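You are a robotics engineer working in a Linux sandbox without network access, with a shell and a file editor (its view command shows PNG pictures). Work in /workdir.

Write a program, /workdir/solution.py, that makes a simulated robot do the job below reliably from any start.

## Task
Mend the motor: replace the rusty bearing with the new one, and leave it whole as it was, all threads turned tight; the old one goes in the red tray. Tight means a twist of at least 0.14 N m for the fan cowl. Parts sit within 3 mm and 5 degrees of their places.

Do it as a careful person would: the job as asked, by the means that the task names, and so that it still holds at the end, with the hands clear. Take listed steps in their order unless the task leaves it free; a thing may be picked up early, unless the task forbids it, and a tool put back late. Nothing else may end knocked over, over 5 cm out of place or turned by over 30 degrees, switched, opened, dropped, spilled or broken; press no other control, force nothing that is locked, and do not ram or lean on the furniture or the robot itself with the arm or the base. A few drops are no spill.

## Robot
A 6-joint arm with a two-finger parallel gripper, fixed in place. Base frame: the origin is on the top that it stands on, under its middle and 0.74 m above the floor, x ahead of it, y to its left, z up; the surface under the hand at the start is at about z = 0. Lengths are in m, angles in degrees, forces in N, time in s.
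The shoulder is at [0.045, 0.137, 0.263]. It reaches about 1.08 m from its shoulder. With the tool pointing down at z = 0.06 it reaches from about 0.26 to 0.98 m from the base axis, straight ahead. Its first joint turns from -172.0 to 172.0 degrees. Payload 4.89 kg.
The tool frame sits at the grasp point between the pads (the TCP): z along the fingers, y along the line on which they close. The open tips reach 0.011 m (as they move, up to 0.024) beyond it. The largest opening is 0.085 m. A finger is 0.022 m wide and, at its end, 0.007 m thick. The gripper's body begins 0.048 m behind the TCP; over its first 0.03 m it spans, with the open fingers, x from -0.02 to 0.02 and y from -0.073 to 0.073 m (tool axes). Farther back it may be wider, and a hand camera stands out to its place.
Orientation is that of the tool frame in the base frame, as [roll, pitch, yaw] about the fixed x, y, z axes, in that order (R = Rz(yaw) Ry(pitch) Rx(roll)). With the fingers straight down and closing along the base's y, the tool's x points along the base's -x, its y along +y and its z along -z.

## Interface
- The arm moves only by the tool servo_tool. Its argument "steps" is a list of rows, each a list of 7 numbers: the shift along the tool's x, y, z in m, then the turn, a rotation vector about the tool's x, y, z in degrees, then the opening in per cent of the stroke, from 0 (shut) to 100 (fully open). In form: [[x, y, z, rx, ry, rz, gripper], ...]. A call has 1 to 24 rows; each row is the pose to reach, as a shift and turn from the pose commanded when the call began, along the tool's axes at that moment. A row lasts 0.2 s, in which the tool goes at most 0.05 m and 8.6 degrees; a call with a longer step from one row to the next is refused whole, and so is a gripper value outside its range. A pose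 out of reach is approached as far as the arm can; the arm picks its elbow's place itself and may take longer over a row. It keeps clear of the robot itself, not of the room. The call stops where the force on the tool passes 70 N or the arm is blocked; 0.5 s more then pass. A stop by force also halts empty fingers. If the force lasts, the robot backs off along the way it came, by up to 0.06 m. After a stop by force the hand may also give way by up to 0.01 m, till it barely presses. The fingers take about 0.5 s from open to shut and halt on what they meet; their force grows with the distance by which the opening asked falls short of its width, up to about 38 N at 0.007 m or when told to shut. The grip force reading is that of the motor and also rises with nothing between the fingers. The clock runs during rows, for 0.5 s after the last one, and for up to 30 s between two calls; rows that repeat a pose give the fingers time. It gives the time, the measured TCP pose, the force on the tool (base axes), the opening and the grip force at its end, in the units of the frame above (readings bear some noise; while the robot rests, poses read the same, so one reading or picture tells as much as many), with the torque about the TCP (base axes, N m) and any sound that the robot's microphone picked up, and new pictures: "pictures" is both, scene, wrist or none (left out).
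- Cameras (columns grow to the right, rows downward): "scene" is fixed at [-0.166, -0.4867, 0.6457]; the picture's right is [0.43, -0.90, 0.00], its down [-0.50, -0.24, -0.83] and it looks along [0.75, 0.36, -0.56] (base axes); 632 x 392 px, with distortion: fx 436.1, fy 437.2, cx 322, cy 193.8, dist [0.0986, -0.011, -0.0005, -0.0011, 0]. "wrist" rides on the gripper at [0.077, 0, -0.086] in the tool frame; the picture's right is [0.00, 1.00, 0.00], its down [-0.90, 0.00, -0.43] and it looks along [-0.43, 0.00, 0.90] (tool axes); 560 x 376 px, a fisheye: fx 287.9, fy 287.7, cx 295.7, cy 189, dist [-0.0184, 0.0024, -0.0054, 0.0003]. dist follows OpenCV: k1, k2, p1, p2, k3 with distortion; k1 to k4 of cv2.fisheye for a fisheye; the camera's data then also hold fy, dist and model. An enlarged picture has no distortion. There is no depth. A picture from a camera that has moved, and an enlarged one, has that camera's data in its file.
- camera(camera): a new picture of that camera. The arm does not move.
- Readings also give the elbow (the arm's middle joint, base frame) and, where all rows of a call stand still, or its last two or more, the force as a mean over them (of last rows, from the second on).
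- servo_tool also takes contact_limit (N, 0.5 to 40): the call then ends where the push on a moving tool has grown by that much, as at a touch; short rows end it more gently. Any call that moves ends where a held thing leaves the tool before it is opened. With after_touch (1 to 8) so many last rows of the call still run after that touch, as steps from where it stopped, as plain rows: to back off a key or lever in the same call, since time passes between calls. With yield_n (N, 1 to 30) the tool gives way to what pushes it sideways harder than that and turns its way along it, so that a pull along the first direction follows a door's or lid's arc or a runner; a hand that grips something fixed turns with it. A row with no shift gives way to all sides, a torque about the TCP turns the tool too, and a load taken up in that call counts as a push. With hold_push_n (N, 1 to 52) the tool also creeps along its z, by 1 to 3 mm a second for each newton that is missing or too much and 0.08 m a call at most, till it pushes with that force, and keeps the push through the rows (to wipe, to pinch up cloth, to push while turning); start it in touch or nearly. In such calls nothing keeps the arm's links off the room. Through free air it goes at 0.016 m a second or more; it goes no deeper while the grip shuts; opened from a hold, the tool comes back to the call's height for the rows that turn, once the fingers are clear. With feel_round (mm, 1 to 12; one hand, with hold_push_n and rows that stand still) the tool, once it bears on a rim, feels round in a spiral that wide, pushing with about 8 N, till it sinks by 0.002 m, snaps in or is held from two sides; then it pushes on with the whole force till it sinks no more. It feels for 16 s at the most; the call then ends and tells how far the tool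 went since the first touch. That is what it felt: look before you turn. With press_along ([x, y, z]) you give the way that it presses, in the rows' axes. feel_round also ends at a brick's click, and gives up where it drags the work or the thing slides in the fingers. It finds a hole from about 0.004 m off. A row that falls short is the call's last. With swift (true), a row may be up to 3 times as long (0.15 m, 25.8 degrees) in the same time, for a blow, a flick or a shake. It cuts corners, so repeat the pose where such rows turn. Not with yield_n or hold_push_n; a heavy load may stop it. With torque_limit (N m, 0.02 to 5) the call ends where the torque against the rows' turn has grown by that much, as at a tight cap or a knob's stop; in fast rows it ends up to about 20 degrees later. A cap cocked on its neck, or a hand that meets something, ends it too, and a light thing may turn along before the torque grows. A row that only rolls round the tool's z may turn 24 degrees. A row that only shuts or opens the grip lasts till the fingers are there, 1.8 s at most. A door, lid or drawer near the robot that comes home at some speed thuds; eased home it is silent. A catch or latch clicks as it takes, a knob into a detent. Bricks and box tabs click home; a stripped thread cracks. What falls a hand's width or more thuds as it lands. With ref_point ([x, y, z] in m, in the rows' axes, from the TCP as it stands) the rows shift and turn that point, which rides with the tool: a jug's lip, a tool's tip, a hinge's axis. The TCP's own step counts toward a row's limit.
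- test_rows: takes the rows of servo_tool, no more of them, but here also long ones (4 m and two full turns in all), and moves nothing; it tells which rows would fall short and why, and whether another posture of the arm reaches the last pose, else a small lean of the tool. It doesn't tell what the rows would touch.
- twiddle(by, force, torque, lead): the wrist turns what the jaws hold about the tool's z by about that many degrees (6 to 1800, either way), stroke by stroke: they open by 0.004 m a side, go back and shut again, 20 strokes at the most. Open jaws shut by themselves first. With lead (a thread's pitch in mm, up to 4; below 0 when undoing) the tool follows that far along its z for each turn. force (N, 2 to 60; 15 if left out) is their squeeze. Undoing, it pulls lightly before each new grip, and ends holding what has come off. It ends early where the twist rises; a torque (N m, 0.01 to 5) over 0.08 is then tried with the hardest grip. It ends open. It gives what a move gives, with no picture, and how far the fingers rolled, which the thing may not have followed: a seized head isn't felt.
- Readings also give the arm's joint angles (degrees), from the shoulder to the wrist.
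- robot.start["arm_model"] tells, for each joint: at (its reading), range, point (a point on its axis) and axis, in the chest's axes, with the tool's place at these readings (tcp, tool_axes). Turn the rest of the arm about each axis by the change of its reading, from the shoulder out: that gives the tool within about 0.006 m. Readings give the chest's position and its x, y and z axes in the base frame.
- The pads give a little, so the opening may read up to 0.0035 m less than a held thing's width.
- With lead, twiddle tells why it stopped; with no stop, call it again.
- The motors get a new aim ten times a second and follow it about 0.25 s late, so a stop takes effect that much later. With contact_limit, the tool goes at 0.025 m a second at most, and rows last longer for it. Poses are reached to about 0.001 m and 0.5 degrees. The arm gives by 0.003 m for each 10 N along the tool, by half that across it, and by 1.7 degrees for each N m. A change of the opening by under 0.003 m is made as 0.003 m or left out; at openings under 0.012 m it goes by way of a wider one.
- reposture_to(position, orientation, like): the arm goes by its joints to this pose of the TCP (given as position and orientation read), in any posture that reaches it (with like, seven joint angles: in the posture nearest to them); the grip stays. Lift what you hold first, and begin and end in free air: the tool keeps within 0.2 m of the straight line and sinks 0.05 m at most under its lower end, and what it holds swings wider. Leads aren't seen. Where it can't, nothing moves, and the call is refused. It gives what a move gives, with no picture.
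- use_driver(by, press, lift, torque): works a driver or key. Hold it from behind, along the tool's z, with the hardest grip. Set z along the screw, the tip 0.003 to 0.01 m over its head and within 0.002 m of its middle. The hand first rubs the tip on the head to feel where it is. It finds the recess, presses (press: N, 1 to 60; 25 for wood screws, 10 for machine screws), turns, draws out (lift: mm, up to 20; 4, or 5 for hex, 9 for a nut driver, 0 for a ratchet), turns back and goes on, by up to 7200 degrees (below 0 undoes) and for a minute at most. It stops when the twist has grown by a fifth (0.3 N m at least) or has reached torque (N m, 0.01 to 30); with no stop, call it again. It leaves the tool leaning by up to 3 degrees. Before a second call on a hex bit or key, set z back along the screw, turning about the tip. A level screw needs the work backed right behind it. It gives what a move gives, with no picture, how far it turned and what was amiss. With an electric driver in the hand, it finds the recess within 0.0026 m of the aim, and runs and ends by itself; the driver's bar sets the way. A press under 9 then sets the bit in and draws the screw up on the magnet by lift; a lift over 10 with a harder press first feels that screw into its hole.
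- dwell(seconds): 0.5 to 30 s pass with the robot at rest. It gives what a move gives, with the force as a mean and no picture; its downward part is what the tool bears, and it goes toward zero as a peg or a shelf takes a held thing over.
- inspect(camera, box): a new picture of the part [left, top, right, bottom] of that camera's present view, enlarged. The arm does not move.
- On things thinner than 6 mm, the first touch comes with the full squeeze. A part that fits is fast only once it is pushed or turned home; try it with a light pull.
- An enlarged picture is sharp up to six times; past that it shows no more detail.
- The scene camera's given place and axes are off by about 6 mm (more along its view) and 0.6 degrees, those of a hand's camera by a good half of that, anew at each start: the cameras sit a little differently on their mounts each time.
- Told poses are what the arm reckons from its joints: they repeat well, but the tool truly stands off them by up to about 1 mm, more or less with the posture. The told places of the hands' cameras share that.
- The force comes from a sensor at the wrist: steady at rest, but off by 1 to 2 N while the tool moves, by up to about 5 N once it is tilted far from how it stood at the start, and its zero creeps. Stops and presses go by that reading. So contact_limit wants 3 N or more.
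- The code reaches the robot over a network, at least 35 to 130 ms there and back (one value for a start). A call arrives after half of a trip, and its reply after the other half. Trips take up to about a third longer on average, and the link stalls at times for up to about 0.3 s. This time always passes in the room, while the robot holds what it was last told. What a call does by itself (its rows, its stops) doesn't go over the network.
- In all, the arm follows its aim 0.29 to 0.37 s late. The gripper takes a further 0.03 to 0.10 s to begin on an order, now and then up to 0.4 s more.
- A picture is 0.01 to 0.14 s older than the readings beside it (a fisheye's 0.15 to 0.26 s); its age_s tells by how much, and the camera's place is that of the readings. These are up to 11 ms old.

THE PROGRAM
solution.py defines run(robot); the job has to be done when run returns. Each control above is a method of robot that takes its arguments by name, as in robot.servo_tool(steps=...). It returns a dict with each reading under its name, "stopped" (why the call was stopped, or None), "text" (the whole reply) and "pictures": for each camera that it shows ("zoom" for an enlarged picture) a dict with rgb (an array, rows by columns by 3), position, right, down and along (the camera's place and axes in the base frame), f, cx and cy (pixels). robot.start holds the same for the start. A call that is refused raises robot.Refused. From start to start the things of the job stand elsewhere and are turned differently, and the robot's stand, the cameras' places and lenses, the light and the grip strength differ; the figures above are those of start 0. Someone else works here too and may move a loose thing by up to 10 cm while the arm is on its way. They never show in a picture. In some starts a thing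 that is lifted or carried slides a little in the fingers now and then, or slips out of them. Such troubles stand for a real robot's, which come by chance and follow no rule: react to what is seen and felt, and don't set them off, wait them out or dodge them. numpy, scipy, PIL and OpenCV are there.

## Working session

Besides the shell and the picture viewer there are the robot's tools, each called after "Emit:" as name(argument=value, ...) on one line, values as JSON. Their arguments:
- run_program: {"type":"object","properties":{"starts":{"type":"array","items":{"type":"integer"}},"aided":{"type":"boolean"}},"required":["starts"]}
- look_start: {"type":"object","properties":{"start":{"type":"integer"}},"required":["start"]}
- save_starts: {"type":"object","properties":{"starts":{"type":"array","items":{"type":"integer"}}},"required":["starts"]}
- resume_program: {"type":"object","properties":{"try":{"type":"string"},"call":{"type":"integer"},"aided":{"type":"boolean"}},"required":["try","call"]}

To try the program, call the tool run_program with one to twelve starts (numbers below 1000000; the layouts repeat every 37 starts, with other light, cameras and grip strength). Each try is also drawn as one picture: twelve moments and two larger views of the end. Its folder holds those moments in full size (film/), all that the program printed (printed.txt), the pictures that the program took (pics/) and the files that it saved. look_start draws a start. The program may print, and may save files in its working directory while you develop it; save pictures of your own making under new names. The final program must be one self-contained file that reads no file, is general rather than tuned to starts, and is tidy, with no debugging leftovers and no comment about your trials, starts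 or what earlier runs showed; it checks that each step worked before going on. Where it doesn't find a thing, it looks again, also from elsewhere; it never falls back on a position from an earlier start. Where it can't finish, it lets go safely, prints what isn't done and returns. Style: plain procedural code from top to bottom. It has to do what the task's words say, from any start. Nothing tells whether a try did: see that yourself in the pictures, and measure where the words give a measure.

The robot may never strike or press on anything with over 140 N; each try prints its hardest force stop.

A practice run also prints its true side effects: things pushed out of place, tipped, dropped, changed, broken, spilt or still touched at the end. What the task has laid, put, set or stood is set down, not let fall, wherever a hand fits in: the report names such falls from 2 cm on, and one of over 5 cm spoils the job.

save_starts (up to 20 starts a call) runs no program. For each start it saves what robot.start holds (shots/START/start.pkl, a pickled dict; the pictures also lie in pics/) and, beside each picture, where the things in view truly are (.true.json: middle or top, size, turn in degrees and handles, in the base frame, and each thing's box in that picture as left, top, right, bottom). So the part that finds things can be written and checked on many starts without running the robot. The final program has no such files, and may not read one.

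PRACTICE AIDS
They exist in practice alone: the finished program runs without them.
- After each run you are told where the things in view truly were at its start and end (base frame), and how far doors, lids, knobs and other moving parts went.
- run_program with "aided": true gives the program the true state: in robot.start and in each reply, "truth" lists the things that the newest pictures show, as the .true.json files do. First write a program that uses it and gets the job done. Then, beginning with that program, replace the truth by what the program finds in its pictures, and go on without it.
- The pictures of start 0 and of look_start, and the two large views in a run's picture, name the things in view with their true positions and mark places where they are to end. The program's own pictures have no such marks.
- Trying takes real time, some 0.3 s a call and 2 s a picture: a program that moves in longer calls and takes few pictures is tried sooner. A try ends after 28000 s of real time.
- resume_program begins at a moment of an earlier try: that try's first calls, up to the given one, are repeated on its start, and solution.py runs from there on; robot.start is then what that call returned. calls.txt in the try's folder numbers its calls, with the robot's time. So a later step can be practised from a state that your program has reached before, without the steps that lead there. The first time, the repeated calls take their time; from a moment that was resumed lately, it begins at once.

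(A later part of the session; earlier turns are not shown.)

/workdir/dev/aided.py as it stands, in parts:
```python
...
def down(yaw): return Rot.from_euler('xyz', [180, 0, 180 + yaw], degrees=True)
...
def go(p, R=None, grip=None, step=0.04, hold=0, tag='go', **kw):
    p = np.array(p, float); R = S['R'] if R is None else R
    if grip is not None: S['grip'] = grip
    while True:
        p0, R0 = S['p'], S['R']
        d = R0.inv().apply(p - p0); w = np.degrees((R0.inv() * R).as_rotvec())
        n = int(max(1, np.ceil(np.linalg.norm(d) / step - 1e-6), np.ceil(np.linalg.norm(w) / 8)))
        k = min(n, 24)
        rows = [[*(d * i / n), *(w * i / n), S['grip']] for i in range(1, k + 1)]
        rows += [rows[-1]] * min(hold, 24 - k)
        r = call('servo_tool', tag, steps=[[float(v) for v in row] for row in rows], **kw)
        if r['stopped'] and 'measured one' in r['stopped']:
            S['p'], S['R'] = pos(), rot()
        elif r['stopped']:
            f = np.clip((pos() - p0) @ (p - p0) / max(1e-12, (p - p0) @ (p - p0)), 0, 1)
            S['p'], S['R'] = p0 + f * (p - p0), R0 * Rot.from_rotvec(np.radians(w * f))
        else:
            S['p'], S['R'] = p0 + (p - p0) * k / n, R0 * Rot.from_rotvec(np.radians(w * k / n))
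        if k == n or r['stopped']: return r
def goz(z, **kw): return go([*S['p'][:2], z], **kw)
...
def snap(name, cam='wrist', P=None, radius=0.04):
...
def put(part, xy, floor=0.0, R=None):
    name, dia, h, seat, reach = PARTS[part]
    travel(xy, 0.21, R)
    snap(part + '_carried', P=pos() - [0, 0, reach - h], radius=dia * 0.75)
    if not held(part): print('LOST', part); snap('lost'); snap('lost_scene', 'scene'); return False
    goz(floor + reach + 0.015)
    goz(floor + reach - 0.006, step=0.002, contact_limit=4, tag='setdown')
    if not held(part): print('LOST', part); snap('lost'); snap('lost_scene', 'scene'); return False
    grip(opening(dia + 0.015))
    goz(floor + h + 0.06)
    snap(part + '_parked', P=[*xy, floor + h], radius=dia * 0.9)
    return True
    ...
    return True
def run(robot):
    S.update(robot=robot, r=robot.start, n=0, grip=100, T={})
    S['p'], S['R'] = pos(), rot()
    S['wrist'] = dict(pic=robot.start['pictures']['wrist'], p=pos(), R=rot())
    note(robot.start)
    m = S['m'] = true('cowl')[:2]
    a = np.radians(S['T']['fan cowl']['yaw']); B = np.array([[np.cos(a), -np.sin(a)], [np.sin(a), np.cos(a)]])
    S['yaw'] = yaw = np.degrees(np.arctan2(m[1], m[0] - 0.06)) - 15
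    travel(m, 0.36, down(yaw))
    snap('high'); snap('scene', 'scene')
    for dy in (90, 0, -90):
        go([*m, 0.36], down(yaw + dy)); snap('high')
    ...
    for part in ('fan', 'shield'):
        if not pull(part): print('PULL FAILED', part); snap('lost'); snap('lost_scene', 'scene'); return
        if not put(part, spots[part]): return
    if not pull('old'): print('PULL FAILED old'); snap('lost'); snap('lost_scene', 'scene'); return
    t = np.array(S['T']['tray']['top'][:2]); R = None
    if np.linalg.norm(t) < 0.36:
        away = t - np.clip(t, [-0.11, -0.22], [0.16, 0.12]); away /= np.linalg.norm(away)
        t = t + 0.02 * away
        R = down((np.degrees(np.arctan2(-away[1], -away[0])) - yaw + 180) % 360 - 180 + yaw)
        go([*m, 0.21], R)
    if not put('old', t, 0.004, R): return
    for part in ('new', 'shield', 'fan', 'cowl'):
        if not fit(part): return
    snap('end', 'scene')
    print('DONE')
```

Emit:
run_program(starts=[1,4,14,11], aided=true)

```text
start 1: the program ran to its end; ended at 463 s after 241 calls; force stops 0; side effects: none; picture: runs/011_start1/film.png
truly, at the start (base frame, m): new bearing middle [0.737, -0.341, 0.009], turned -7.0 degrees; motor fan middle [0.55, -0.215, 0.129], turned 0.0 degrees; fan cowl middle [0.55, -0.215, 0.116], turned 0.0 degrees; red tray top [0.31, -0.24, 0.004], turned 0.0 degrees; red tray middle [0.31, -0.24, 0.015], turned 0.0 degrees; leaflet middle [0.54, -0.027, 0.133], turned -5.0 degrees; white spares tray middle [0.737, -0.341, 0.007], turned -7.0 degrees
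truly, at the end (base frame, m): rear end shield middle [0.55, -0.215, 0.108], turned 0.0 degrees; motor fan middle [0.55, -0.215, 0.129], turned 0.0 degrees; fan cowl middle [0.55, -0.215, 0.116], turned 0.0 degrees; rusty bearing middle [0.31, -0.241, 0.009], turned 0.0 degrees; red tray top [0.31, -0.24, 0.004], turned 0.0 degrees; leaflet middle [0.54, -0.027, 0.133], turned -5.0 degrees; white spares tray middle [0.737, -0.341, 0.007], turned -7.0 degrees; red tray middle [0.31, -0.24, 0.015], turned 0.0 degrees
80.0, 0.0, 141.2] F=[0.2, -0.3, 0.6] M=[0.05, 0.03, 0.01] w=0.0807 gf=0.0 []
[go] t=378.0 p=[0.5498, -0.3851, 0.0396] o=[180.0, 0.0, 141.2] F=[-0.3, -0.2, 0.0] M=[0.03, -0.04, 0.02] w=0.0807 gf=0.0 []
[grip] t=380.1 p=[0.5498, -0.3851, 0.04] o=[180.0, 0.1, 141.2] F=[0.3, -0.2, 0.4] M=[0.03, 0.05, 0.01] w=0.0559 gf=46.6 []
[go] t=381.9 p=[0.5496, -0.3847, 0.2098] o=[179.9, 0.0, 141.2] F=[0.3, -0.5, -0.2] M=[0.07, 0.04, -0.01] w=0.0559 gf=46.5 []
[go] t=383.6 p=[0.5502, -0.2148, 0.2101] o=[180.0, 0.1, 141.2] F=[0.2, -0.8, -0.7] M=[0.13, 0.02, -0.01] w=0.0559 gf=46.9 []
[go] t=384.7 p=[0.5498, -0.215, 0.1893] o=[180.0, 0.1, 141.2] F=[0.3, -0.2, -0.3] M=[0.03, 0.07, 0.01] w=0.0559 gf=46.8 []
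   true cowl_inhand fan cowl [0.55, -0.215, 0.177] yaw 0.0 tilt 0 rel [ 0.0002  0.     -0.0123]
[insert] t=389.9 p=[0.55, -0.2147, 0.1312] o=[180.0, 0.0, 141.2] F=[0.5, 0.0, 0.7] M=[0.0, 0.06, 0.01] w=0.0559 gf=46.3 ['stopped in row 22: the force on the tool changed by as much as was asked; the commanded pose now lies on the r']
GAP cowl 0.0029
[twiddle] t=450.0 p=[0.5501, -0.2149, 0.129] o=[179.8, 0.7, 128.4] F=[0.0, 0.1, 0.1] M=[-0.03, 0.01, 0.0] w=0.0696 gf=0.0 ['fingers rolled: 711.0', 'strokes: 7', 'stopped: the twist at the wrist rose to the torque asked for']
[grip] t=451.4 p=[0.5501, -0.2149, 0.1293] o=[179.8, 0.7, 128.4] F=[0.2, -0.1, 0.3] M=[0.01, 0.03, 0.0] w=0.0559 gf=46.6 []
[twist] t=452.8 p=[0.5501, -0.2149, 0.1293] o=[179.8, 0.7, 128.4] F=[-0.2, -0.4, 0.2] M=[0.02, -0.01, 0.25] w=0.0559 gf=46.4 []
[twist] t=454.1 p=[0.5501, -0.2149, 0.1293] o=[179.8, 0.7, 127.8] F=[0.2, -0.2, -0.1] M=[0.01, 0.04, 0.25] w=0.0559 gf=46.4 []
[twist] t=455.6 p=[0.5501, -0.2149, 0.1293] o=[179.8, 0.7, 127.2] F=[0.3, -0.5, -0.2] M=[0.05, 0.06, 0.23] w=0.0559 gf=46.4 []
[twist] t=456.9 p=[0.5501, -0.2149, 0.1293] o=[179.8, 0.7, 127.2] F=[0.1, -0.5, -0.1] M=[0.04, 0.05, 0.23] w=0.0559 gf=46.3 []
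[twist] t=458.4 p=[0.5501, -0.2149, 0.1293] o=[179.8, 0.7, 126.6] F=[0.1, -0.2, 0.1] M=[0.02, 0.05, 0.24] w=0.0559 gf=46.9 []
[twist] t=459.8 p=[0.5501, -0.2149, 0.1293] o=[179.8, 0.7, 126.0] F=[-0.1, -0.2, -0.2] M=[0.0, 0.01, 0.22] w=0.0559 gf=46.8 []
[grip] t=461.4 p=[0.5501, -0.2149, 0.1293] o=[179.8, 0.7, 125.5] F=[0.3, 0.0, -0.3] M=[-0.01, 0.06, -0.01] w=0.0851 gf=0.0 []
[go] t=462.8 p=[0.5498, -0.2147, 0.2103] o=[179.8, 0.7, 125.5] F=[0.4, -0.1, -0.2] M=[0.02, 0.06, -0.01] w=0.0851 gf=0.1 []
   true done fan cowl [0.55, -0.215, 0.116] yaw 0.0 tilt 0 rel [ 0.0002 -0.0003 -0.0943]
DONE

start 4: the program ran to its end; ended at 454 s after 249 calls; force stops 0; side effects: none; picture: runs/011_start4/film.png
truly, at the start (base frame, m): new bearing middle [0.329, -0.385, 0.008], turned 111.0 degrees; motor fan middle [0.266, -0.601, 0.129], turned 90.0 degrees; fan cowl middle [0.266, -0.601, 0.116], turned 90.0 degrees; red tray top [0.291, -0.841, 0.004], turned 90.0 degrees; white spares tray middle [0.329, -0.385, 0.007], turned 111.0 degrees; leaflet middle [-0.044, -0.599, 0.133], turned 87.0 degrees
truly, at the end (base frame, m): rear end shield middle [0.266, -0.601, 0.108], turned 90.0 degrees; motor fan middle [0.266, -0.601, 0.129], turned 90.0 degrees; fan cowl middle [0.266, -0.601, 0.116], turned 88.0 degrees; rusty bearing middle [0.291, -0.84, 0.008], turned 90.0 degrees; red tray top [0.291, -0.841, 0.004], turned 90.0 degrees; white spares tray middle [0.329, -0.385, 0.007], turned 111.0 degrees; red tray middle [0.291, -0.841, 0.015], turned 90.0 degrees; leaflet middle [-0.044, -0.599, 0.133], turned 87.0 degrees
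9.9, 0.0, 93.9] F=[-0.4, 0.2, -0.2] M=[-0.05, -0.06, 0.0] w=0.0813 gf=0.1 []
[go] t=372.1 p=[0.4362, -0.6008, 0.0397] o=[-179.9, 0.0, 93.9] F=[-0.1, -0.1, -0.6] M=[0.0, -0.04, 0.0] w=0.0813 gf=0.1 []
[grip] t=373.4 p=[0.4362, -0.6007, 0.0399] o=[-179.9, 0.0, 93.9] F=[-0.2, -0.1, -0.4] M=[0.0, -0.06, 0.0] w=0.0556 gf=39.1 []
[go] t=375.1 p=[0.4364, -0.6008, 0.2098] o=[-179.9, 0.0, 93.9] F=[0.1, 0.2, -0.4] M=[-0.04, 0.0, -0.02] w=0.0556 gf=39.9 []
[go] t=376.8 p=[0.266, -0.6017, 0.2094] o=[-179.9, 0.0, 93.9] F=[0.4, 0.1, -0.9] M=[-0.04, 0.05, -0.01] w=0.0556 gf=39.5 []
[go] t=377.6 p=[0.2659, -0.6016, 0.19] o=[-179.9, 0.0, 93.9] F=[0.1, 0.6, -0.5] M=[-0.1, 0.0, 0.0] w=0.0556 gf=39.4 []
   true cowl_inhand fan cowl [0.266, -0.602, 0.178] yaw 89.0 tilt 0 rel [ 0.0001 -0.0004 -0.012 ]
[insert] t=382.7 p=[0.2661, -0.6009, 0.1308] o=[180.0, 0.0, 93.9] F=[-0.2, 1.3, -0.1] M=[-0.11, -0.05, 0.0] w=0.0556 gf=39.8 ['stopped in row 22: the force on the tool changed by as much as was asked; the commanded pose now lies on the r']
GAP cowl 0.0028
[twiddle] t=442.2 p=[0.2663, -0.6002, 0.1301] o=[179.6, 0.4, 77.5] F=[0.0, 0.6, -0.2] M=[-0.11, -0.01, -0.01] w=0.0695 gf=0.0 ['fingers rolled: 717.0', 'strokes: 7', 'stopped: the twist at the wrist rose to the torque asked for']
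[grip] t=443.6 p=[0.2663, -0.6002, 0.1304] o=[179.6, 0.4, 77.5] F=[0.0, 0.7, 0.0] M=[-0.12, 0.0, -0.01] w=0.0556 gf=39.6 []
[twist] t=444.9 p=[0.2663, -0.6002, 0.1304] o=[179.6, 0.4, 77.5] F=[-0.2, 0.8, 0.0] M=[-0.13, -0.01, 0.24] w=0.0556 gf=39.4 []
[twist] t=446.2 p=[0.2663, -0.6002, 0.1304] o=[179.6, 0.4, 76.9] F=[-0.2, 0.3, -0.1] M=[-0.06, -0.01, 0.22] w=0.0556 gf=39.8 []
[twist] t=447.4 p=[0.2663, -0.6002, 0.1304] o=[179.6, 0.4, 76.3] F=[0.1, 0.7, 0.0] M=[-0.1, 0.02, 0.24] w=0.0556 gf=39.6 []
[twist] t=448.7 p=[0.2663, -0.6002, 0.1304] o=[179.6, 0.4, 75.7] F=[-0.1, 0.4, -0.2] M=[-0.07, 0.0, 0.25] w=0.0556 gf=39.4 []
[twist] t=450.0 p=[0.2664, -0.6002, 0.1304] o=[179.6, 0.4, 75.1] F=[0.0, 0.7, -0.1] M=[-0.11, 0.0, 0.22] w=0.0556 gf=39.5 []
[twist] t=451.2 p=[0.2664, -0.6002, 0.1304] o=[179.6, 0.4, 74.5] F=[-0.1, 0.5, -0.3] M=[-0.07, -0.01, 0.27] w=0.0556 gf=39.4 []
[grip] t=452.5 p=[0.2663, -0.6002, 0.1303] o=[179.6, 0.4, 74.5] F=[-0.2, 0.5, -0.3] M=[-0.09, -0.03, 0.01] w=0.0852 gf=0.0 []
[go] t=453.6 p=[0.266, -0.6, 0.2099] o=[179.6, 0.5, 74.5] F=[0.1, 0.3, -0.4] M=[-0.05, 0.02, -0.01] w=0.0852 gf=0.0 []
   true done fan cowl [0.266, -0.601, 0.116] yaw 88.0 tilt 0 rel [ 0.     -0.001  -0.0939]
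DONE

start 14: the program ran to its end; ended at 458 s after 244 calls; force stops 1, the hardest at 218 N; side effects: none; picture: runs/011_start14/film.png
truly, at the start (base frame, m): new bearing middle [0.331, -0.68, 0.009], turned -31.0 degrees; motor fan middle [0.272, -0.435, 0.129], turned -45.0 degrees; fan cowl middle [0.272, -0.435, 0.116], turned -45.0 degrees; red tray top [0.085, -0.283, 0.004], turned -45.0 degrees
truly, at the end (base frame, m): rear end shield middle [0.272, -0.435, 0.108], turned -43.0 degrees; motor fan middle [0.272, -0.435, 0.129], turned -44.0 degrees; fan cowl middle [0.272, -0.435, 0.116], turned -47.0 degrees; rusty bearing middle [0.223, -0.399, 0.015], turned 123.0 degrees; red tray top [0.085, -0.283, 0.004], turned -45.0 degrees; leaflet middle [0.487, -0.347, 0.133], turned -52.0 degrees; red tray middle [0.085, -0.283, 0.015], turned -45.0 degrees; white spares tray middle [0.325, -0.681, 0.007], turned -31.0 degrees
, 0.2, -0.3] M=[-0.03, -0.07, 0.02] w=0.0813 gf=0.0 ['stops so far: 1, the hardest at 218 N']
[grip] t=378.3 p=[0.1522, -0.5555, 0.04] o=[-180.0, 0.0, 101.1] F=[-0.4, 0.5, -0.2] M=[-0.07, -0.02, 0.02] w=0.0559 gf=37.7 ['stops so far: 1, the hardest at 218 N']
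[go] t=380.1 p=[0.1525, -0.5548, 0.2099] o=[-180.0, 0.0, 101.1] F=[0.2, -0.5, -1.3] M=[0.06, 0.04, 0.0] w=0.0559 gf=38.0 ['stops so far: 1, the hardest at 218 N']
[go] t=381.8 p=[0.2725, -0.4352, 0.2094] o=[-180.0, 0.0, 101.1] F=[-0.5, -0.6, -0.7] M=[0.08, -0.07, 0.01] w=0.0559 gf=37.5 ['stops so far: 1, the hardest at 218 N']
[go] t=382.7 p=[0.272, -0.4355, 0.1901] o=[-180.0, 0.0, 101.1] F=[-1.0, -0.5, -0.3] M=[0.06, -0.13, 0.0] w=0.0559 gf=37.8 ['stops so far: 1, the hardest at 218 N']
   true cowl_inhand fan cowl [0.273, -0.435, 0.178] yaw -46.0 tilt 0 rel [ 0.001   0.0005 -0.0121]
[insert] t=387.9 p=[0.2721, -0.435, 0.1308] o=[-179.9, 0.0, 101.1] F=[-0.4, -0.7, 0.6] M=[0.15, 0.0, 0.02] w=0.0559 gf=37.6 ['stops so far: 1, the hardest at 218 N', 'stopped in row 22: the force on the tool changed by as much as was asked; the commanded pose now lies on the r']
GAP cowl 0.0027
[twiddle] t=448.9 p=[0.272, -0.4355, 0.1283] o=[179.8, 0.6, 86.9] F=[-0.9, -0.4, -0.9] M=[0.05, -0.12, 0.0] w=0.0695 gf=0.0 ['stops so far: 1, the hardest at 218 N', 'fingers rolled: 714.0', 'strokes: 7', 'stopped: the twist at the wrist rose to the torque asked for']
[grip] t=450.9 p=[0.272, -0.4355, 0.1285] o=[179.8, 0.6, 86.9] F=[-0.8, -0.4, -0.9] M=[0.04, -0.09, 0.0] w=0.0559 gf=38.3 ['stops so far: 1, the hardest at 218 N']
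[twist] t=452.3 p=[0.272, -0.4355, 0.1285] o=[179.8, 0.6, 86.9] F=[-0.8, -0.6, -0.6] M=[0.07, -0.06, 0.25] w=0.0559 gf=37.7 ['stops so far: 1, the hardest at 218 N']
[twist] t=453.6 p=[0.272, -0.4355, 0.1285] o=[179.8, 0.6, 86.3] F=[-0.9, -0.2, -1.0] M=[0.0, -0.06, 0.25] w=0.0559 gf=37.6 ['stops so far: 1, the hardest at 218 N']
[twist] t=454.9 p=[0.272, -0.4355, 0.1285] o=[179.9, 0.6, 86.3] F=[-1.1, -0.3, -1.0] M=[0.05, -0.09, 0.45] w=0.0559 gf=37.5 ['stops so far: 1, the hardest at 218 N']
[grip] t=456.3 p=[0.272, -0.4355, 0.1285] o=[179.9, 0.6, 85.3] F=[-0.6, -1.2, -0.7] M=[0.16, -0.05, 0.0] w=0.0851 gf=0.1 ['stops so far: 1, the hardest at 218 N']
[go] t=457.6 p=[0.2721, -0.4353, 0.2099] o=[179.8, 0.7, 85.3] F=[0.3, 0.2, -0.2] M=[-0.04, 0.05, -0.02] w=0.0851 gf=0.0 ['stops so far: 1, the hardest at 218 N']
   true done fan cowl [0.272, -0.435, 0.116] yaw -47.0 tilt 0 rel [-0.0001  0.0003 -0.0939]
DONE

start 11: the program ran to its end; ended at 443 s after 241 calls; force stops 0; side effects: none; picture: runs/011_start11/film.png
truly, at the start (base frame, m): new bearing middle [0.396, -0.328, 0.009], turned -166.0 degrees; motor fan middle [0.55, -0.285, 0.129], turned -180.0 degrees; fan cowl middle [0.55, -0.285, 0.116], turned -180.0 degrees; red tray top [0.79, -0.26, 0.004], turned -180.0 degrees; white spares tray middle [0.396, -0.328, 0.007], turned -166.0 degrees; leaflet middle [0.577, -0.519, 0.133], turned 179.0 degrees
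truly, at the end (base frame, m): rear end shield middle [0.55, -0.285, 0.108], turned -180.0 degrees; motor fan middle [0.55, -0.285, 0.129], turned 180.0 degrees; fan cowl middle [0.55, -0.285, 0.116], turned -179.0 degrees; rusty bearing middle [0.79, -0.259, 0.009], turned -180.0 degrees; red tray top [0.79, -0.26, 0.004], turned 180.0 degrees; white spares tray middle [0.396, -0.328, 0.007], turned -166.0 degrees; leaflet middle [0.577, -0.519, 0.133], turned 179.0 degrees; red tray middle [0.79, -0.26, 0.015], turned 180.0 degrees
.8] F=[0.4, 0.4, 0.9] M=[-0.03, 0.05, 0.01] w=0.0813 gf=0.0 []
[go] t=358.7 p=[0.5509, -0.1146, 0.04] o=[-180.0, -0.1, 134.8] F=[0.4, 0.1, 0.7] M=[-0.01, 0.03, 0.02] w=0.0813 gf=0.1 []
[grip] t=360.9 p=[0.5509, -0.1145, 0.0401] o=[-180.0, -0.1, 134.8] F=[0.5, 0.1, 1.3] M=[0.0, 0.09, 0.02] w=0.0561 gf=42.3 []
[go] t=362.6 p=[0.5508, -0.1146, 0.2099] o=[-180.0, -0.1, 134.8] F=[1.2, -0.1, -0.3] M=[0.04, 0.18, -0.01] w=0.0561 gf=42.5 []
[go] t=364.3 p=[0.5496, -0.2856, 0.2102] o=[179.9, -0.1, 134.8] F=[0.1, -0.3, 0.0] M=[0.04, 0.03, 0.01] w=0.0561 gf=42.3 []
[go] t=365.3 p=[0.5495, -0.2846, 0.1904] o=[-180.0, -0.1, 134.8] F=[1.2, 0.0, 0.6] M=[0.02, 0.16, 0.01] w=0.0561 gf=42.3 []
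   true cowl_inhand fan cowl [0.55, -0.285, 0.178] yaw -179.0 tilt 0 rel [ 0.0005 -0.0004 -0.0124]
[insert] t=370.4 p=[0.5495, -0.2848, 0.1311] o=[-180.0, -0.1, 134.8] F=[0.4, -0.4, 0.9] M=[0.09, 0.05, 0.01] w=0.0561 gf=42.1 ['stopped in row 22: the force on the tool changed by as much as was asked; the commanded pose now lies on the r']
GAP cowl 0.0027
[twiddle] t=430.4 p=[0.5496, -0.2848, 0.1291] o=[-179.7, 0.4, 124.3] F=[1.1, -0.4, 0.9] M=[0.06, 0.16, -0.01] w=0.0696 gf=0.0 ['fingers rolled: 711.0', 'strokes: 7', 'stopped: the twist at the wrist rose to the torque asked for']
[grip] t=432.4 p=[0.5496, -0.2849, 0.1294] o=[-179.8, 0.4, 124.3] F=[0.8, 0.3, 0.6] M=[0.0, 0.09, -0.02] w=0.0555 gf=42.5 []
[twist] t=433.7 p=[0.5496, -0.2849, 0.1294] o=[-179.8, 0.3, 124.2] F=[0.7, 0.1, 0.8] M=[-0.01, 0.1, 0.23] w=0.0555 gf=43.1 []
[twist] t=435.0 p=[0.5496, -0.2849, 0.1294] o=[-179.7, 0.3, 123.6] F=[0.7, 0.1, 0.4] M=[0.0, 0.12, 0.23] w=0.0555 gf=42.8 []
[twist] t=436.3 p=[0.5497, -0.2849, 0.1294] o=[-179.7, 0.3, 123.6] F=[1.0, -0.3, 0.8] M=[0.05, 0.14, 0.19] w=0.0555 gf=42.5 []
[twist] t=437.6 p=[0.5497, -0.2849, 0.1294] o=[-179.7, 0.3, 123.0] F=[0.7, -0.1, -0.1] M=[-0.01, 0.09, 0.23] w=0.0555 gf=41.8 []
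[twist] t=438.9 p=[0.5497, -0.2849, 0.1294] o=[-179.7, 0.3, 122.4] F=[0.9, -0.4, 0.4] M=[0.04, 0.12, 0.24] w=0.0555 gf=42.9 []
[twist] t=440.2 p=[0.5497, -0.2849, 0.1294] o=[-179.7, 0.3, 121.8] F=[0.4, -0.3, 0.3] M=[0.04, 0.06, 0.23] w=0.0555 gf=42.4 []
[grip] t=441.6 p=[0.5497, -0.2849, 0.1294] o=[-179.7, 0.3, 121.3] F=[0.7, -0.2, 0.8] M=[0.04, 0.1, 0.0] w=0.0852 gf=0.1 []
[go] t=442.9 p=[0.5494, -0.2849, 0.2101] o=[-179.7, 0.3, 121.3] F=[0.8, 0.0, 0.4] M=[0.01, 0.11, -0.01] w=0.0852 gf=0.0 []
   true done fan cowl [0.55, -0.285, 0.116] yaw -179.0 tilt 0 rel [ 0.0006 -0.0001 -0.0941]
DONE
```

```bash
cd /workdir; for d in $(ls -d runs/* | tail -4); do echo == $d; grep -E '^(PULL|GAP|SNAP|HOME|LOST|TIPPED|DONE|cowl|Trace)|twiddle' $d/printed.txt | cut -c1-300; done
```

```text
== runs/011_start1
[twiddle] t=96.4 p=[0.5503, -0.215, 0.1376] o=[-179.9, 0.5, -69.0] F=[-0.5, 0.1, -0.3] M=[-0.01, -0.06, -0.01] w=0.0559 gf=46.6 ['fingers rolled: -870.0', 'strokes: 6', 'stopped: it has come off its thread and is still held']
PULL fan peak 15.2 grip 46.6
PULL shield peak 18.7 grip 46.8
PULL old peak 19.1 grip 46.1
GAP new 0.0144
GAP new 0.0122
HOME new [0.106, 0.115] 0
GAP shield 0.0017
SNAP shield 22.3 23.4
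HOME shield [0.096, 0.119] 0
GAP fan 0.0012
SNAP fan 22.8 23.5
HOME fan [0.122, 0.136] 0
GAP cowl 0.0029
[twiddle] t=450.0 p=[0.5501, -0.2149, 0.129] o=[179.8, 0.7, 128.4] F=[0.0, 0.1, 0.1] M=[-0.03, 0.01, 0.0] w=0.0696 gf=0.0 ['fingers rolled: 711.0', 'strokes: 7', 'stopped: the twist at the wrist rose to the torque asked for']
DONE
== runs/011_start11
[twiddle] t=96.9 p=[0.5494, -0.2847, 0.138] o=[179.9, 0.7, -75.5] F=[1.1, -0.5, -0.6] M=[0.08, 0.15, -0.02] w=0.0561 gf=43.1 ['fingers rolled: -870.0', 'strokes: 6', 'stopped: it has come off its thread and is still held']
PULL fan peak 18.5 grip 42.9
PULL shield peak 18.3 grip 42.7
PULL old peak 13.4 grip 42.6
GAP new 0.0122
GAP new 0.0108
HOME new [0.106, 0.115] 0
GAP shield 0.0012
SNAP shield 22.4 23.0
HOME shield [0.096, 0.119] 0
GAP fan 0.0015
SNAP fan 38.0 37.4
HOME fan [0.122, 0.136] 0
GAP cowl 0.0027
[twiddle] t=430.4 p=[0.5496, -0.2848, 0.1291] o=[-179.7, 0.4, 124.3] F=[1.1, -0.4, 0.9] M=[0.06, 0.16, -0.01] w=0.0696 gf=0.0 ['fingers rolled: 711.0', 'strokes: 7', 'stopped: the twist at the wrist rose to the torque asked for']
DONE
== runs/011_start14
[twiddle] t=99.0 p=[0.2723, -0.4352, 0.1386] o=[-179.9, 0.4, -109.3] F=[-1.1, 0.1, -1.3] M=[-0.02, -0.15, 0.0] w=0.0559 gf=37.6 ['fingers rolled: -870.0', 'strokes: 6', 'stopped: it has come off its thread and is still held']
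PULL fan peak 22.2 grip 37.9
PULL shield peak 15.8 grip 37.3
PULL old peak 19.5 grip 37.7
GAP new 0.0141
GAP new 0.0117
HOME new [0.106, 0.115] 0
GAP shield 0.0051
GAP shield 0.0015
SNAP shield 23.7 24.9
HOME shield [0.096, 0.119] 0
GAP fan 0.0015
SNAP fan 33.2 36.8
HOME fan [0.122, 0.136] 0
GAP cowl 0.0027
[twiddle] t=448.9 p=[0.272, -0.4355, 0.1283] o=[179.8, 0.6, 86.9] F=[-0.9, -0.4, -0.9] M=[0.05, -0.12, 0.0] w=0.0695 gf=0.0 ['stops so far: 1, the hardest at 218 N', 'fingers rolled: 714.0', 'strokes: 7', 'stopped: the twist at the wrist rose to the torque asked for']
DONE
== runs/011_start4
[twiddle] t=96.9 p=[0.2652, -0.6017, 0.1389] o=[-179.7, 1.2, -116.1] F=[-0.8, -0.2, -1.0] M=[0.01, -0.12, 0.01] w=0.0556 gf=39.5 ['fingers rolled: -870.0', 'strokes: 6', 'stopped: it has come off its thread and is still held']
PULL fan peak 15.0 grip 39.7
PULL shield peak 19.4 grip 39.4
PULL old peak 25.2 grip 39.9
GAP new 0.013
GAP new 0.0113
HOME new [0.106, 0.115] 0
GAP shield 0.0099
GAP shield 0.0015
SNAP shield 31.6 35.5
HOME shield [0.096, 0.119] 0
GAP fan 0.0151
GAP fan 0.0017
SNAP fan 15.2 18.2
HOME fan [0.122, 0.136] 0
GAP cowl 0.0028
[twiddle] t=442.2 p=[0.2663, -0.6002, 0.1301] o=[179.6, 0.4, 77.5] F=[0.0, 0.6, -0.2] M=[-0.11, -0.01, -0.01] w=0.0695 gf=0.0 ['fingers rolled: 717.0', 'strokes: 7', 'stopped: the twist at the wrist rose to the torque asked for']
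DONE
```

```bash
cd /workdir; d=runs/011_start14; n=$(grep -n "stops so far" $d/printed.txt | head -1 | cut -d: -f1); sed -n "$((n-8)),$((n+10))p" $d/printed.txt | cut -c1-330; grep "true.*rusty" $d/printed.txt | cut -c1-150; ls $d/film
```

```text
[pull] t=196.1 p=[0.2719, -0.4352, 0.1433] o=[179.9, -0.1, 100.8] F=[0.4, 0.0, -15.4] M=[-0.08, 0.06, -0.01] w=0.03 gf=37.6 []
[pull] t=197.2 p=[0.2722, -0.4358, 0.1494] o=[179.9, -0.1, 100.8] F=[0.3, -0.3, -1.0] M=[0.05, 0.03, 0.0] w=0.03 gf=37.7 []
PULL old peak 19.5 grip 37.7
[go] t=199.1 p=[0.2722, -0.4355, 0.1749] o=[179.9, -0.1, 100.8] F=[0.7, 1.0, -1.1] M=[-0.13, 0.11, 0.01] w=0.03 gf=37.9 []
   true old_pulled rusty bearing [0.272, -0.435, 0.155] yaw -45.0 tilt 0 rel [-0.0002  0.0005 -0.0199]
[go] t=204.3 p=[0.272, -0.4351, 0.2105] o=[179.8, -0.1, -90.0] F=[0.8, 0.7, -0.8] M=[-0.12, 0.12, 0.0] w=0.03 gf=38.1 []
[go] t=205.4 p=[0.2232, -0.3999, 0.2101] o=[179.8, -0.1, -90.1] F=[0.9, 0.7, -0.6] M=[-0.08, 0.13, 0.0] w=0.03 gf=37.6 ['out of reach, approached as far as the arm can: row 2 (row 2: joint 6 at its end (1 is at the shoulder); short']
   true old_carried rusty bearing [0.223, -0.4, 0.19] yaw 124.0 tilt 0 rel [-0.0002 -0.0001 -0.0201]
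[go] t=207.2 p=[0.2235, -0.4004, 0.075] o=[179.9, -0.1, -90.0] F=[-0.2, 1.4, 2.5] M=[-0.21, -0.1, 0.03] w=0.03 gf=37.9 ['stops so far: 1, the hardest at 218 N', 'stopped in row 5: the force on the tool passed its limit at 218 N (the readings are from after the stop); the ']
[setdown] t=208.4 p=[0.2236, -0.4003, 0.0749] o=[179.9, 0.1, -90.0] F=[-0.4, 1.3, 0.8] M=[-0.13, -0.03, 0.0] w=0.03 gf=37.8 ['stops so far: 1, the hardest at 218 N', 'stopped in row 3: the force on the tool changed by as much as was asked; the commanded pose now lies on the ro']
[grip] t=209.7 p=[0.2236, -0.4003, 0.0749] o=[179.4, 0.1, -90.0] F=[0.7, 0.2, 0.1] M=[-0.02, 0.09, -0.01] w=0.0448 gf=0.0 ['stops so far: 1, the hardest at 218 N']
[go] t=210.6 p=[0.2247, -0.4001, 0.0734] o=[179.6, 0.1, -90.0] F=[-0.5, 1.3, 1.0] M=[-0.11, -0.09, 0.03] w=0.0448 gf=0.0 ['stops so far: 1, the hardest at 218 N']
[go] t=212.2 p=[0.2245, -0.4011, 0.2095] o=[179.4, 0.1, -90.0] F=[-0.6, 0.9, -0.6] M=[-0.12, -0.09, 0.0] w=0.0448 gf=0.1 ['stops so far: 1, the hardest at 218 N']
[go] t=217.3 p=[0.3309, -0.6811, 0.2077] o=[-179.8, -0.7, 100.9] F=[0.1, 0.7, -0.3] M=[-0.12, 0.04, 0.0] w=0.0448 gf=0.0 ['stops so far: 1, the hardest at 218 N']
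   true new_over rusty bearing [0.223, -0.399, 0.015] yaw 123.0 tilt 0 rel [-0.1079  0.2821 -0.1927]
[go] t=218.9 p=[0.3306, -0.6797, 0.0715] o=[-179.7, -0.2, 100.9] F=[0.6, 0.5, 0.1] M=[-0.08, 0.1, 0.0] w=0.0547 gf=0.1 ['stops so far: 1, the hardest at 218 N']
[go] t=222.1 p=[0.3309, -0.68, 0.0267] o=[-179.8, -0.2, 100.9] F=[-0.2, 0.4, -0.2] M=[-0.06, -0.02, 0.02] w=0.0547 gf=0.0 ['stops so far: 1, the hardest at 218 N']
[grip] t=223.5 p=[0.3303, -0.68, 0.0281] o=[-179.9, -0.4, 101.0] F=[0.6, 0.3, 2.6] M=[-0.2, -0.02, 0.01] w=0.03 gf=37.6 ['stops so far: 1, the hardest at 218 N']
[go] t=225.2 p=[0.3306, -0.6804, 0.2078] o=[-179.9, -0.6, 101.0] F=[0.0, 0.2, -0.6] M=[-0.03, 0.01, -0.01] w=0.03 gf=37.7 ['stops so far: 1, the hardest at 218 N']
   true shield_seated rusty bearing [0.272, -0.435, 0.111] yaw -45.0 tilt 0 rel [ 0.0002  0.0004 -0.0688]
   true old_pulled rusty bearing [0.272, -0.435, 0.155] yaw -45.0 tilt 0 rel [-0.0002  0.0005 -0.0199]
   true old_carried rusty bearing [0.223, -0.4, 0.19] yaw 124.0 tilt 0 rel [-0.0002 -0.0001 -0.0201]
   true new_over rusty bearing [0.223, -0.399, 0.015] yaw 123.0 tilt 0 rel [-0.1079  0.2821 -0.1927]
00_0s.png
01_16s.png
02_99s.png
03_122s.png
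04_144s.png
05_171s.png
06_192s.png
07_231s.png
08_272s.png
09_320s.png
10_376s.png
11_458s.png
```

View /workdir/runs/011_start14/film.png

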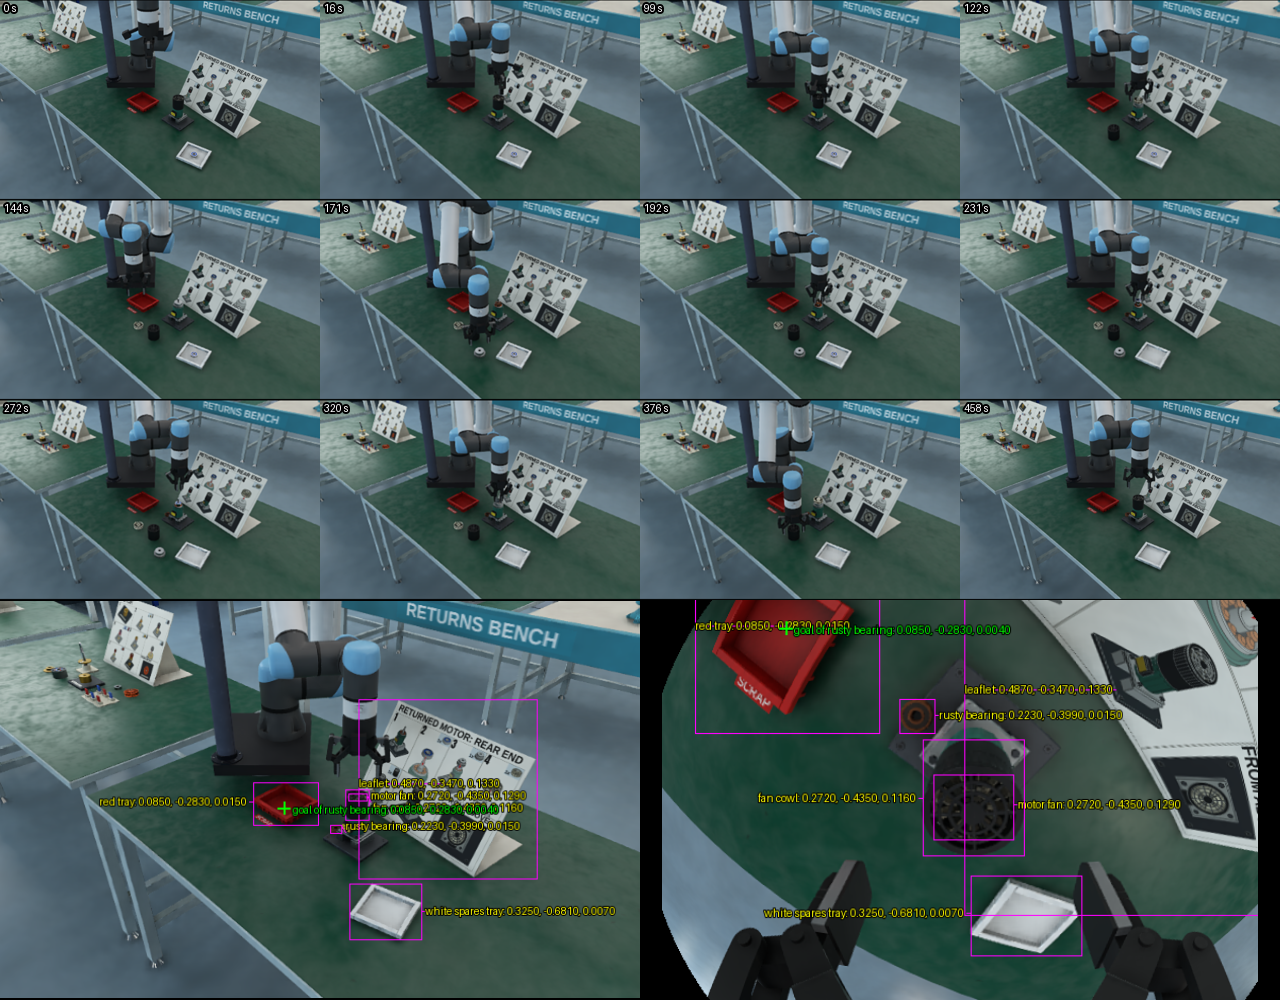

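```bash
cd /workdir; for d in runs/011_*; do echo == $d; grep -E "true (cowl_pulled fan cowl|fan_pulled motor fan|shield_pulled rear|old_pulled rusty|.*_inhand|.*_carried)" $d/printed.txt | cut -c1-150; done; echo; grep -B16 "PULL old" runs/011_start4/printed.txt | cut -c1-150;  ls runs/011_start4 | tr '\n' ' '
```

```text
== runs/011_start1
   true cowl_pulled fan cowl [0.55, -0.215, 0.182] yaw 150.0 tilt 0 rel [ 0.0003 -0.0001 -0.0127]
   true cowl_carried fan cowl [0.55, -0.385, 0.197] yaw 1.0 tilt 1 rel [-0.0003  0.0005 -0.0131]
   true fan_pulled motor fan [0.55, -0.215, 0.158] yaw 0.0 tilt 0 rel [ 0.0001  0.     -0.0165]
   true fan_carried motor fan [0.44, -0.385, 0.194] yaw 0.0 tilt 0 rel [-0.0002  0.0006 -0.0159]
   true shield_pulled rear end shield [0.549, -0.215, 0.163] yaw 0.0 tilt 2 rel [-0.0007 -0.0001 -0.0122]
   true shield_carried rear end shield [0.629, -0.465, 0.198] yaw 0.0 tilt 2 rel [-0.001   0.0004 -0.0118]
   true old_pulled rusty bearing [0.55, -0.215, 0.154] yaw 0.0 tilt 0 rel [ 0.0005 -0.0002 -0.021 ]
   true old_carried rusty bearing [0.31, -0.241, 0.189] yaw 0.0 tilt 1 rel [-0.0003 -0.0005 -0.0206]
   true new_inhand new bearing [0.549, -0.215, 0.155] yaw -7.0 tilt 0 rel [-0.0006 -0.0003 -0.0202]
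   true shield_inhand rear end shield [0.55, -0.216, 0.162] yaw 0.0 tilt 0 rel [ 0.0006 -0.0006 -0.0115]
   true fan_inhand motor fan [0.55, -0.215, 0.157] yaw 0.0 tilt 0 rel [-0.0001 -0.0002 -0.0168]
   true cowl_inhand fan cowl [0.55, -0.215, 0.177] yaw 0.0 tilt 0 rel [ 0.0002  0.     -0.0123]
== runs/011_start11
   true cowl_pulled fan cowl [0.55, -0.285, 0.182] yaw -30.0 tilt 0 rel [ 0.0007 -0.0004 -0.0127]
   true cowl_carried fan cowl [0.551, -0.115, 0.197] yaw -180.0 tilt 1 rel [ 0.0009 -0.0002 -0.0129]
   true fan_pulled motor fan [0.55, -0.285, 0.158] yaw -180.0 tilt 0 rel [-0.0005  0.0003 -0.0165]
   true fan_carried motor fan [0.44, -0.114, 0.193] yaw -180.0 tilt 0 rel [-0.0002  0.0011 -0.0169]
   true shield_pulled rear end shield [0.549, -0.284, 0.163] yaw -180.0 tilt 4 rel [-0.0012  0.0012 -0.0121]
   true shield_carried rear end shield [0.67, -0.113, 0.198] yaw -180.0 tilt 4 rel [-0.0001  0.0014 -0.012 ]
   true old_pulled rusty bearing [0.55, -0.285, 0.155] yaw -180.0 tilt 0 rel [ 0.0002 -0.0001 -0.0197]
   true old_carried rusty bearing [0.79, -0.259, 0.19] yaw -180.0 tilt 0 rel [-0.0002  0.0005 -0.02  ]
   true new_inhand new bearing [0.55, -0.284, 0.154] yaw -166.0 tilt 0 rel [-0.0002  0.001  -0.0206]
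   true shield_inhand rear end shield [0.55, -0.285, 0.161] yaw -180.0 tilt 0 rel [ 0.0004  0.0003 -0.0122]
   true fan_inhand motor fan [0.55, -0.285, 0.157] yaw -180.0 tilt 0 rel [ 0.0004  0.     -0.0164]
   true cowl_inhand fan cowl [0.55, -0.285, 0.178] yaw -179.0 tilt 0 rel [ 0.0005 -0.0004 -0.0124]
== runs/011_start14
   true cowl_pulled fan cowl [0.273, -0.435, 0.181] yaw 104.0 tilt 0 rel [ 0.0009  0.0005 -0.0141]
   true cowl_carried fan cowl [0.152, -0.555, 0.196] yaw -45.0 tilt 0 rel [ 0.      0.0001 -0.0138]
   true fan_pulled motor fan [0.272, -0.435, 0.158] yaw -44.0 tilt 0 rel [ 0.0005 -0.0001 -0.0172]
   true fan_carried motor fan [0.074, -0.478, 0.193] yaw -44.0 tilt 0 rel [ 0.0003 -0.0003 -0.0174]
   true shield_pulled rear end shield [0.272, -0.434, 0.163] yaw -45.0 tilt 2 rel [-0.0003  0.0009 -0.0116]
   true shield_carried rear end shield [0.18, -0.668, 0.198] yaw -45.0 tilt 2 rel [ 0.      0.0001 -0.0119]
   true old_pulled rusty bearing [0.272, -0.435, 0.155] yaw -45.0 tilt 0 rel [-0.0002  0.0005 -0.0199]
   true old_carried rusty bearing [0.223, -0.4, 0.19] yaw 124.0 tilt 0 rel [-0.0002 -0.0001 -0.0201]
   true new_inhand new bearing [0.273, -0.435, 0.155] yaw -31.0 tilt 0 rel [ 0.0006  0.0006 -0.0198]
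   true new_inhand white spares tray [0.325, -0.681, 0.007] yaw -31.0 tilt 0 rel [ 0.0526 -0.2454 -0.1678]
   true shield_inhand rear end shield [0.273, -0.434, 0.162] yaw -42.0 tilt 0 rel [-0.0001  0.0007 -0.012 ]
   true fan_inhand motor fan [0.273, -0.434, 0.157] yaw -44.0 tilt 0 rel [ 0.0004  0.0012 -0.0166]
   true cowl_inhand fan cowl [0.273, -0.435, 0.178] yaw -46.0 tilt 0 rel [ 0.001   0.0005 -0.0121]
== runs/011_start4
   true cowl_pulled fan cowl [0.265, -0.601, 0.18] yaw -121.0 tilt 0 rel [ 0.0001  0.0005 -0.0151]
   true cowl_carried fan cowl [0.436, -0.601, 0.196] yaw 89.0 tilt 1 rel [-0.0005 -0.0003 -0.0144]
   true fan_pulled motor fan [0.266, -0.601, 0.158] yaw 90.0 tilt 0 rel [ 0.0001  0.     -0.0169]
   true fan_carried motor fan [0.436, -0.711, 0.193] yaw 90.0 tilt 0 rel [-0.0006 -0.0004 -0.017 ]
   true shield_pulled rear end shield [0.267, -0.6, 0.163] yaw 90.0 tilt 1 rel [-0.0001  0.001  -0.0121]
   true shield_carried rear end shield [0.436, -0.491, 0.198] yaw 90.0 tilt 1 rel [ 0.0004  0.0007 -0.0119]
   true old_pulled rusty bearing [0.266, -0.601, 0.154] yaw 90.0 tilt 0 rel [-0.0005  0.0003 -0.0207]
   true old_carried rusty bearing [0.291, -0.84, 0.189] yaw 90.0 tilt 0 rel [-0.0002  0.0002 -0.021 ]
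   true new_inhand new bearing [0.266, -0.6, 0.155] yaw 111.0 tilt 0 rel [-0.0002  0.0008 -0.0197]
   true shield_inhand rear end shield [0.265, -0.601, 0.162] yaw 90.0 tilt 0 rel [-0.0004  0.     -0.0115]
   true fan_inhand motor fan [0.266, -0.602, 0.157] yaw 89.0 tilt 0 rel [ 0.0003 -0.0008 -0.0165]
   true cowl_inhand fan cowl [0.266, -0.602, 0.178] yaw 89.0 tilt 0 rel [ 0.0001 -0.0004 -0.012 ]

[grip] t=179.7 p=[0.2663, -0.6012, 0.1314] o=[-179.8, 0.0, 94.0] F=[-2.6, -0.3, 0.0] M=[0.0, 0.04, -0.01] w=0.0299 gf=40.0 []
[pull] t=181.2 p=[0.2663, -0.6012, 0.1314] o=[-179.8, 0.0, 94.0] F=[-0.5, -1.0, -6.1] M=[0.01, -0.01, 0.0] w=0.0299 gf=40.1 []
[pull] t=182.3 p=[0.2663, -0.6012, 0.1314] o=[-179.9, 0.0, 94.0] F=[-0.1, -1.1, -12.4] M=[-0.04, -0.01, 0.01] w=0.0299 gf=39.8 []
[pull] t=183.4 p=[0.2663, -0.6012, 0.1314] o=[-179.9, 0.0, 94.0] F=[-0.4, -0.9, -15.5] M=[-0.05, -0.06, 0.0] w=0.0299 gf=40.0 []
[pull] t=184.4 p=[0.266, -0.6013, 0.1313] o=[-179.9, 0.0, 94.0] F=[0.0, -1.3, -18.8] M=[0.0, -0.02, 0.02] w=0.0299 gf=39.7 []
[pull] t=185.5 p=[0.266, -0.6013, 0.1313] o=[-179.9, 0.0, 94.0] F=[-0.2, -1.1, -21.8] M=[-0.05, -0.05, 0.03] w=0.0299 gf=40.0 []
[pull] t=186.6 p=[0.266, -0.6013, 0.1315] o=[-179.9, 0.0, 94.0] F=[-0.2, -1.1, -24.5] M=[-0.06, -0.05, 0.02] w=0.0299 gf=40.3 []
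[pull] t=187.6 p=[0.2661, -0.6011, 0.133] o=[-179.9, 0.0, 94.0] F=[-0.2, -0.9, -24.7] M=[0.01, -0.04, 0.02] w=0.0299 gf=39.2 []
[pull] t=188.7 p=[0.2662, -0.601, 0.1341] o=[-179.9, 0.0, 94.0] F=[-0.2, -0.3, -24.7] M=[-0.06, -0.03, 0.02] w=0.0299 gf=40.3 []
[pull] t=189.8 p=[0.2661, -0.6011, 0.135] o=[-179.9, 0.0, 94.0] F=[-0.2, -0.6, -24.5] M=[-0.07, -0.04, 0.02] w=0.0299 gf=39.6 []
[pull] t=190.9 p=[0.2659, -0.6009, 0.137] o=[-179.9, 0.0, 94.0] F=[-0.3, -0.7, -25.1] M=[-0.07, -0.05, 0.01] w=0.0299 gf=39.7 []
[pull] t=191.9 p=[0.266, -0.6011, 0.1383] o=[-179.9, 0.0, 94.0] F=[-0.3, -0.6, -25.2] M=[-0.08, -0.05, 0.01] w=0.0299 gf=40.1 []
[pull] t=193.0 p=[0.2662, -0.601, 0.1395] o=[-179.9, 0.0, 94.0] F=[-0.3, -0.8, -25.1] M=[-0.05, -0.05, 0.01] w=0.0299 gf=39.6 []
[pull] t=194.1 p=[0.2663, -0.6009, 0.1407] o=[-179.9, 0.0, 94.0] F=[-0.5, -0.6, -24.7] M=[-0.07, -0.07, 0.01] w=0.0299 gf=39.8 []
[pull] t=195.2 p=[0.266, -0.6011, 0.1434] o=[-179.9, 0.0, 94.0] F=[-0.8, 0.2, -19.7] M=[-0.04, -0.11, 0.0] w=0.0299 gf=39.9 []
[pull] t=197.1 p=[0.2671, -0.6004, 0.1503] o=[-179.9, 0.1, 94.0] F=[-2.0, -1.9, 0.1] M=[0.08, -0.12, 0.02] w=0.0299 gf=39.9 []
PULL old peak 25.2 grip 39.9
01_high.pkl 02_scene.pkl 03_high.pkl 04_high.pkl 05_high.pkl 06_cal.pkl 07_cal.pkl 08_cal.pkl 09_cowl_gripped.pkl 10_cowl_pulled.pkl 11_cowl_carried.pkl 12_cowl_parked.pkl 13_fan_seated.pkl 14_fan_gripped.pkl 15_fan_pulled.pkl 16_fan_carried.pkl 17_fan_parked.pkl 18_shield_seated.pkl 19_shield_gripped.pkl 20_shield_pulled.pkl 21_shield_carried.pkl 22_shield_parked.pkl 23_old_seated.pkl 24_old_gripped.pkl 25_old_pulled.pkl 26_old_carried.pkl 27_old_parked.pkl 28_new_over.pkl 29_new_look.pkl 30_new_inhand.pkl 31_new_loose.pkl 32_new_home.pkl 33_shield_over.pkl 34_shield_look.pkl 35_shield_inhand.pkl 36_shield_loose.pkl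 37_shield_home.pkl 38_fan_over.pkl 39_fan_look.pkl 40_fan_inhand.pkl 41_fan_loose.pkl 42_fan_home.pkl 43_cowl_over.pkl 44_cowl_look.pkl 45_cowl_inhand.pkl 46_done.pkl 47_end.pkl calls.txt film film.png pics printed.txt solution.py 
```

```bash
cd /workdir/dev; python3 - <<'EOF'
s=open('aided.py').read()
s=s.replace("S = {}\n","""S = {}
import builtins
LOG = open('log.txt', 'w')
def print(*a):
    builtins.print(*a, file=LOG, flush=True)
    if str(a[0]).startswith(('LOST', 'TIPPED', 'DONE', 'PULL FAILED', 'cowl not', 'SHORT')): builtins.print(*a)
""",1)
s=s.replace("""        if r['stopped'] and 'measured one' in r['stopped']:""","""        if 'out of reach' in r['text'] or 'passed its limit' in r['text']:
            print('SHORT', r['text'][-400:]); snap('short', 'scene'); raise SystemExit
        if r['stopped'] and 'measured one' in r['stopped']:""")
s=s.replace("""        R = down((np.degrees(np.arctan2(-away[1], -away[0])) - yaw + 180) % 360 - 180 + yaw)
        go([*m, 0.21], R)
""","""        R = down(30)
""")
s=s.replace("    goz(floor + reach + 0.015)\n","    goz(floor + reach + 0.015, step=0.01)\n")
s=s.replace("def run(robot):","def run(robot):\n    try: job(robot)\n    except SystemExit: pass\ndef job(robot):")
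open('aided.py','w').write(s)
EOF
cp aided.py ../solution.py
```

```text
(no output)
```

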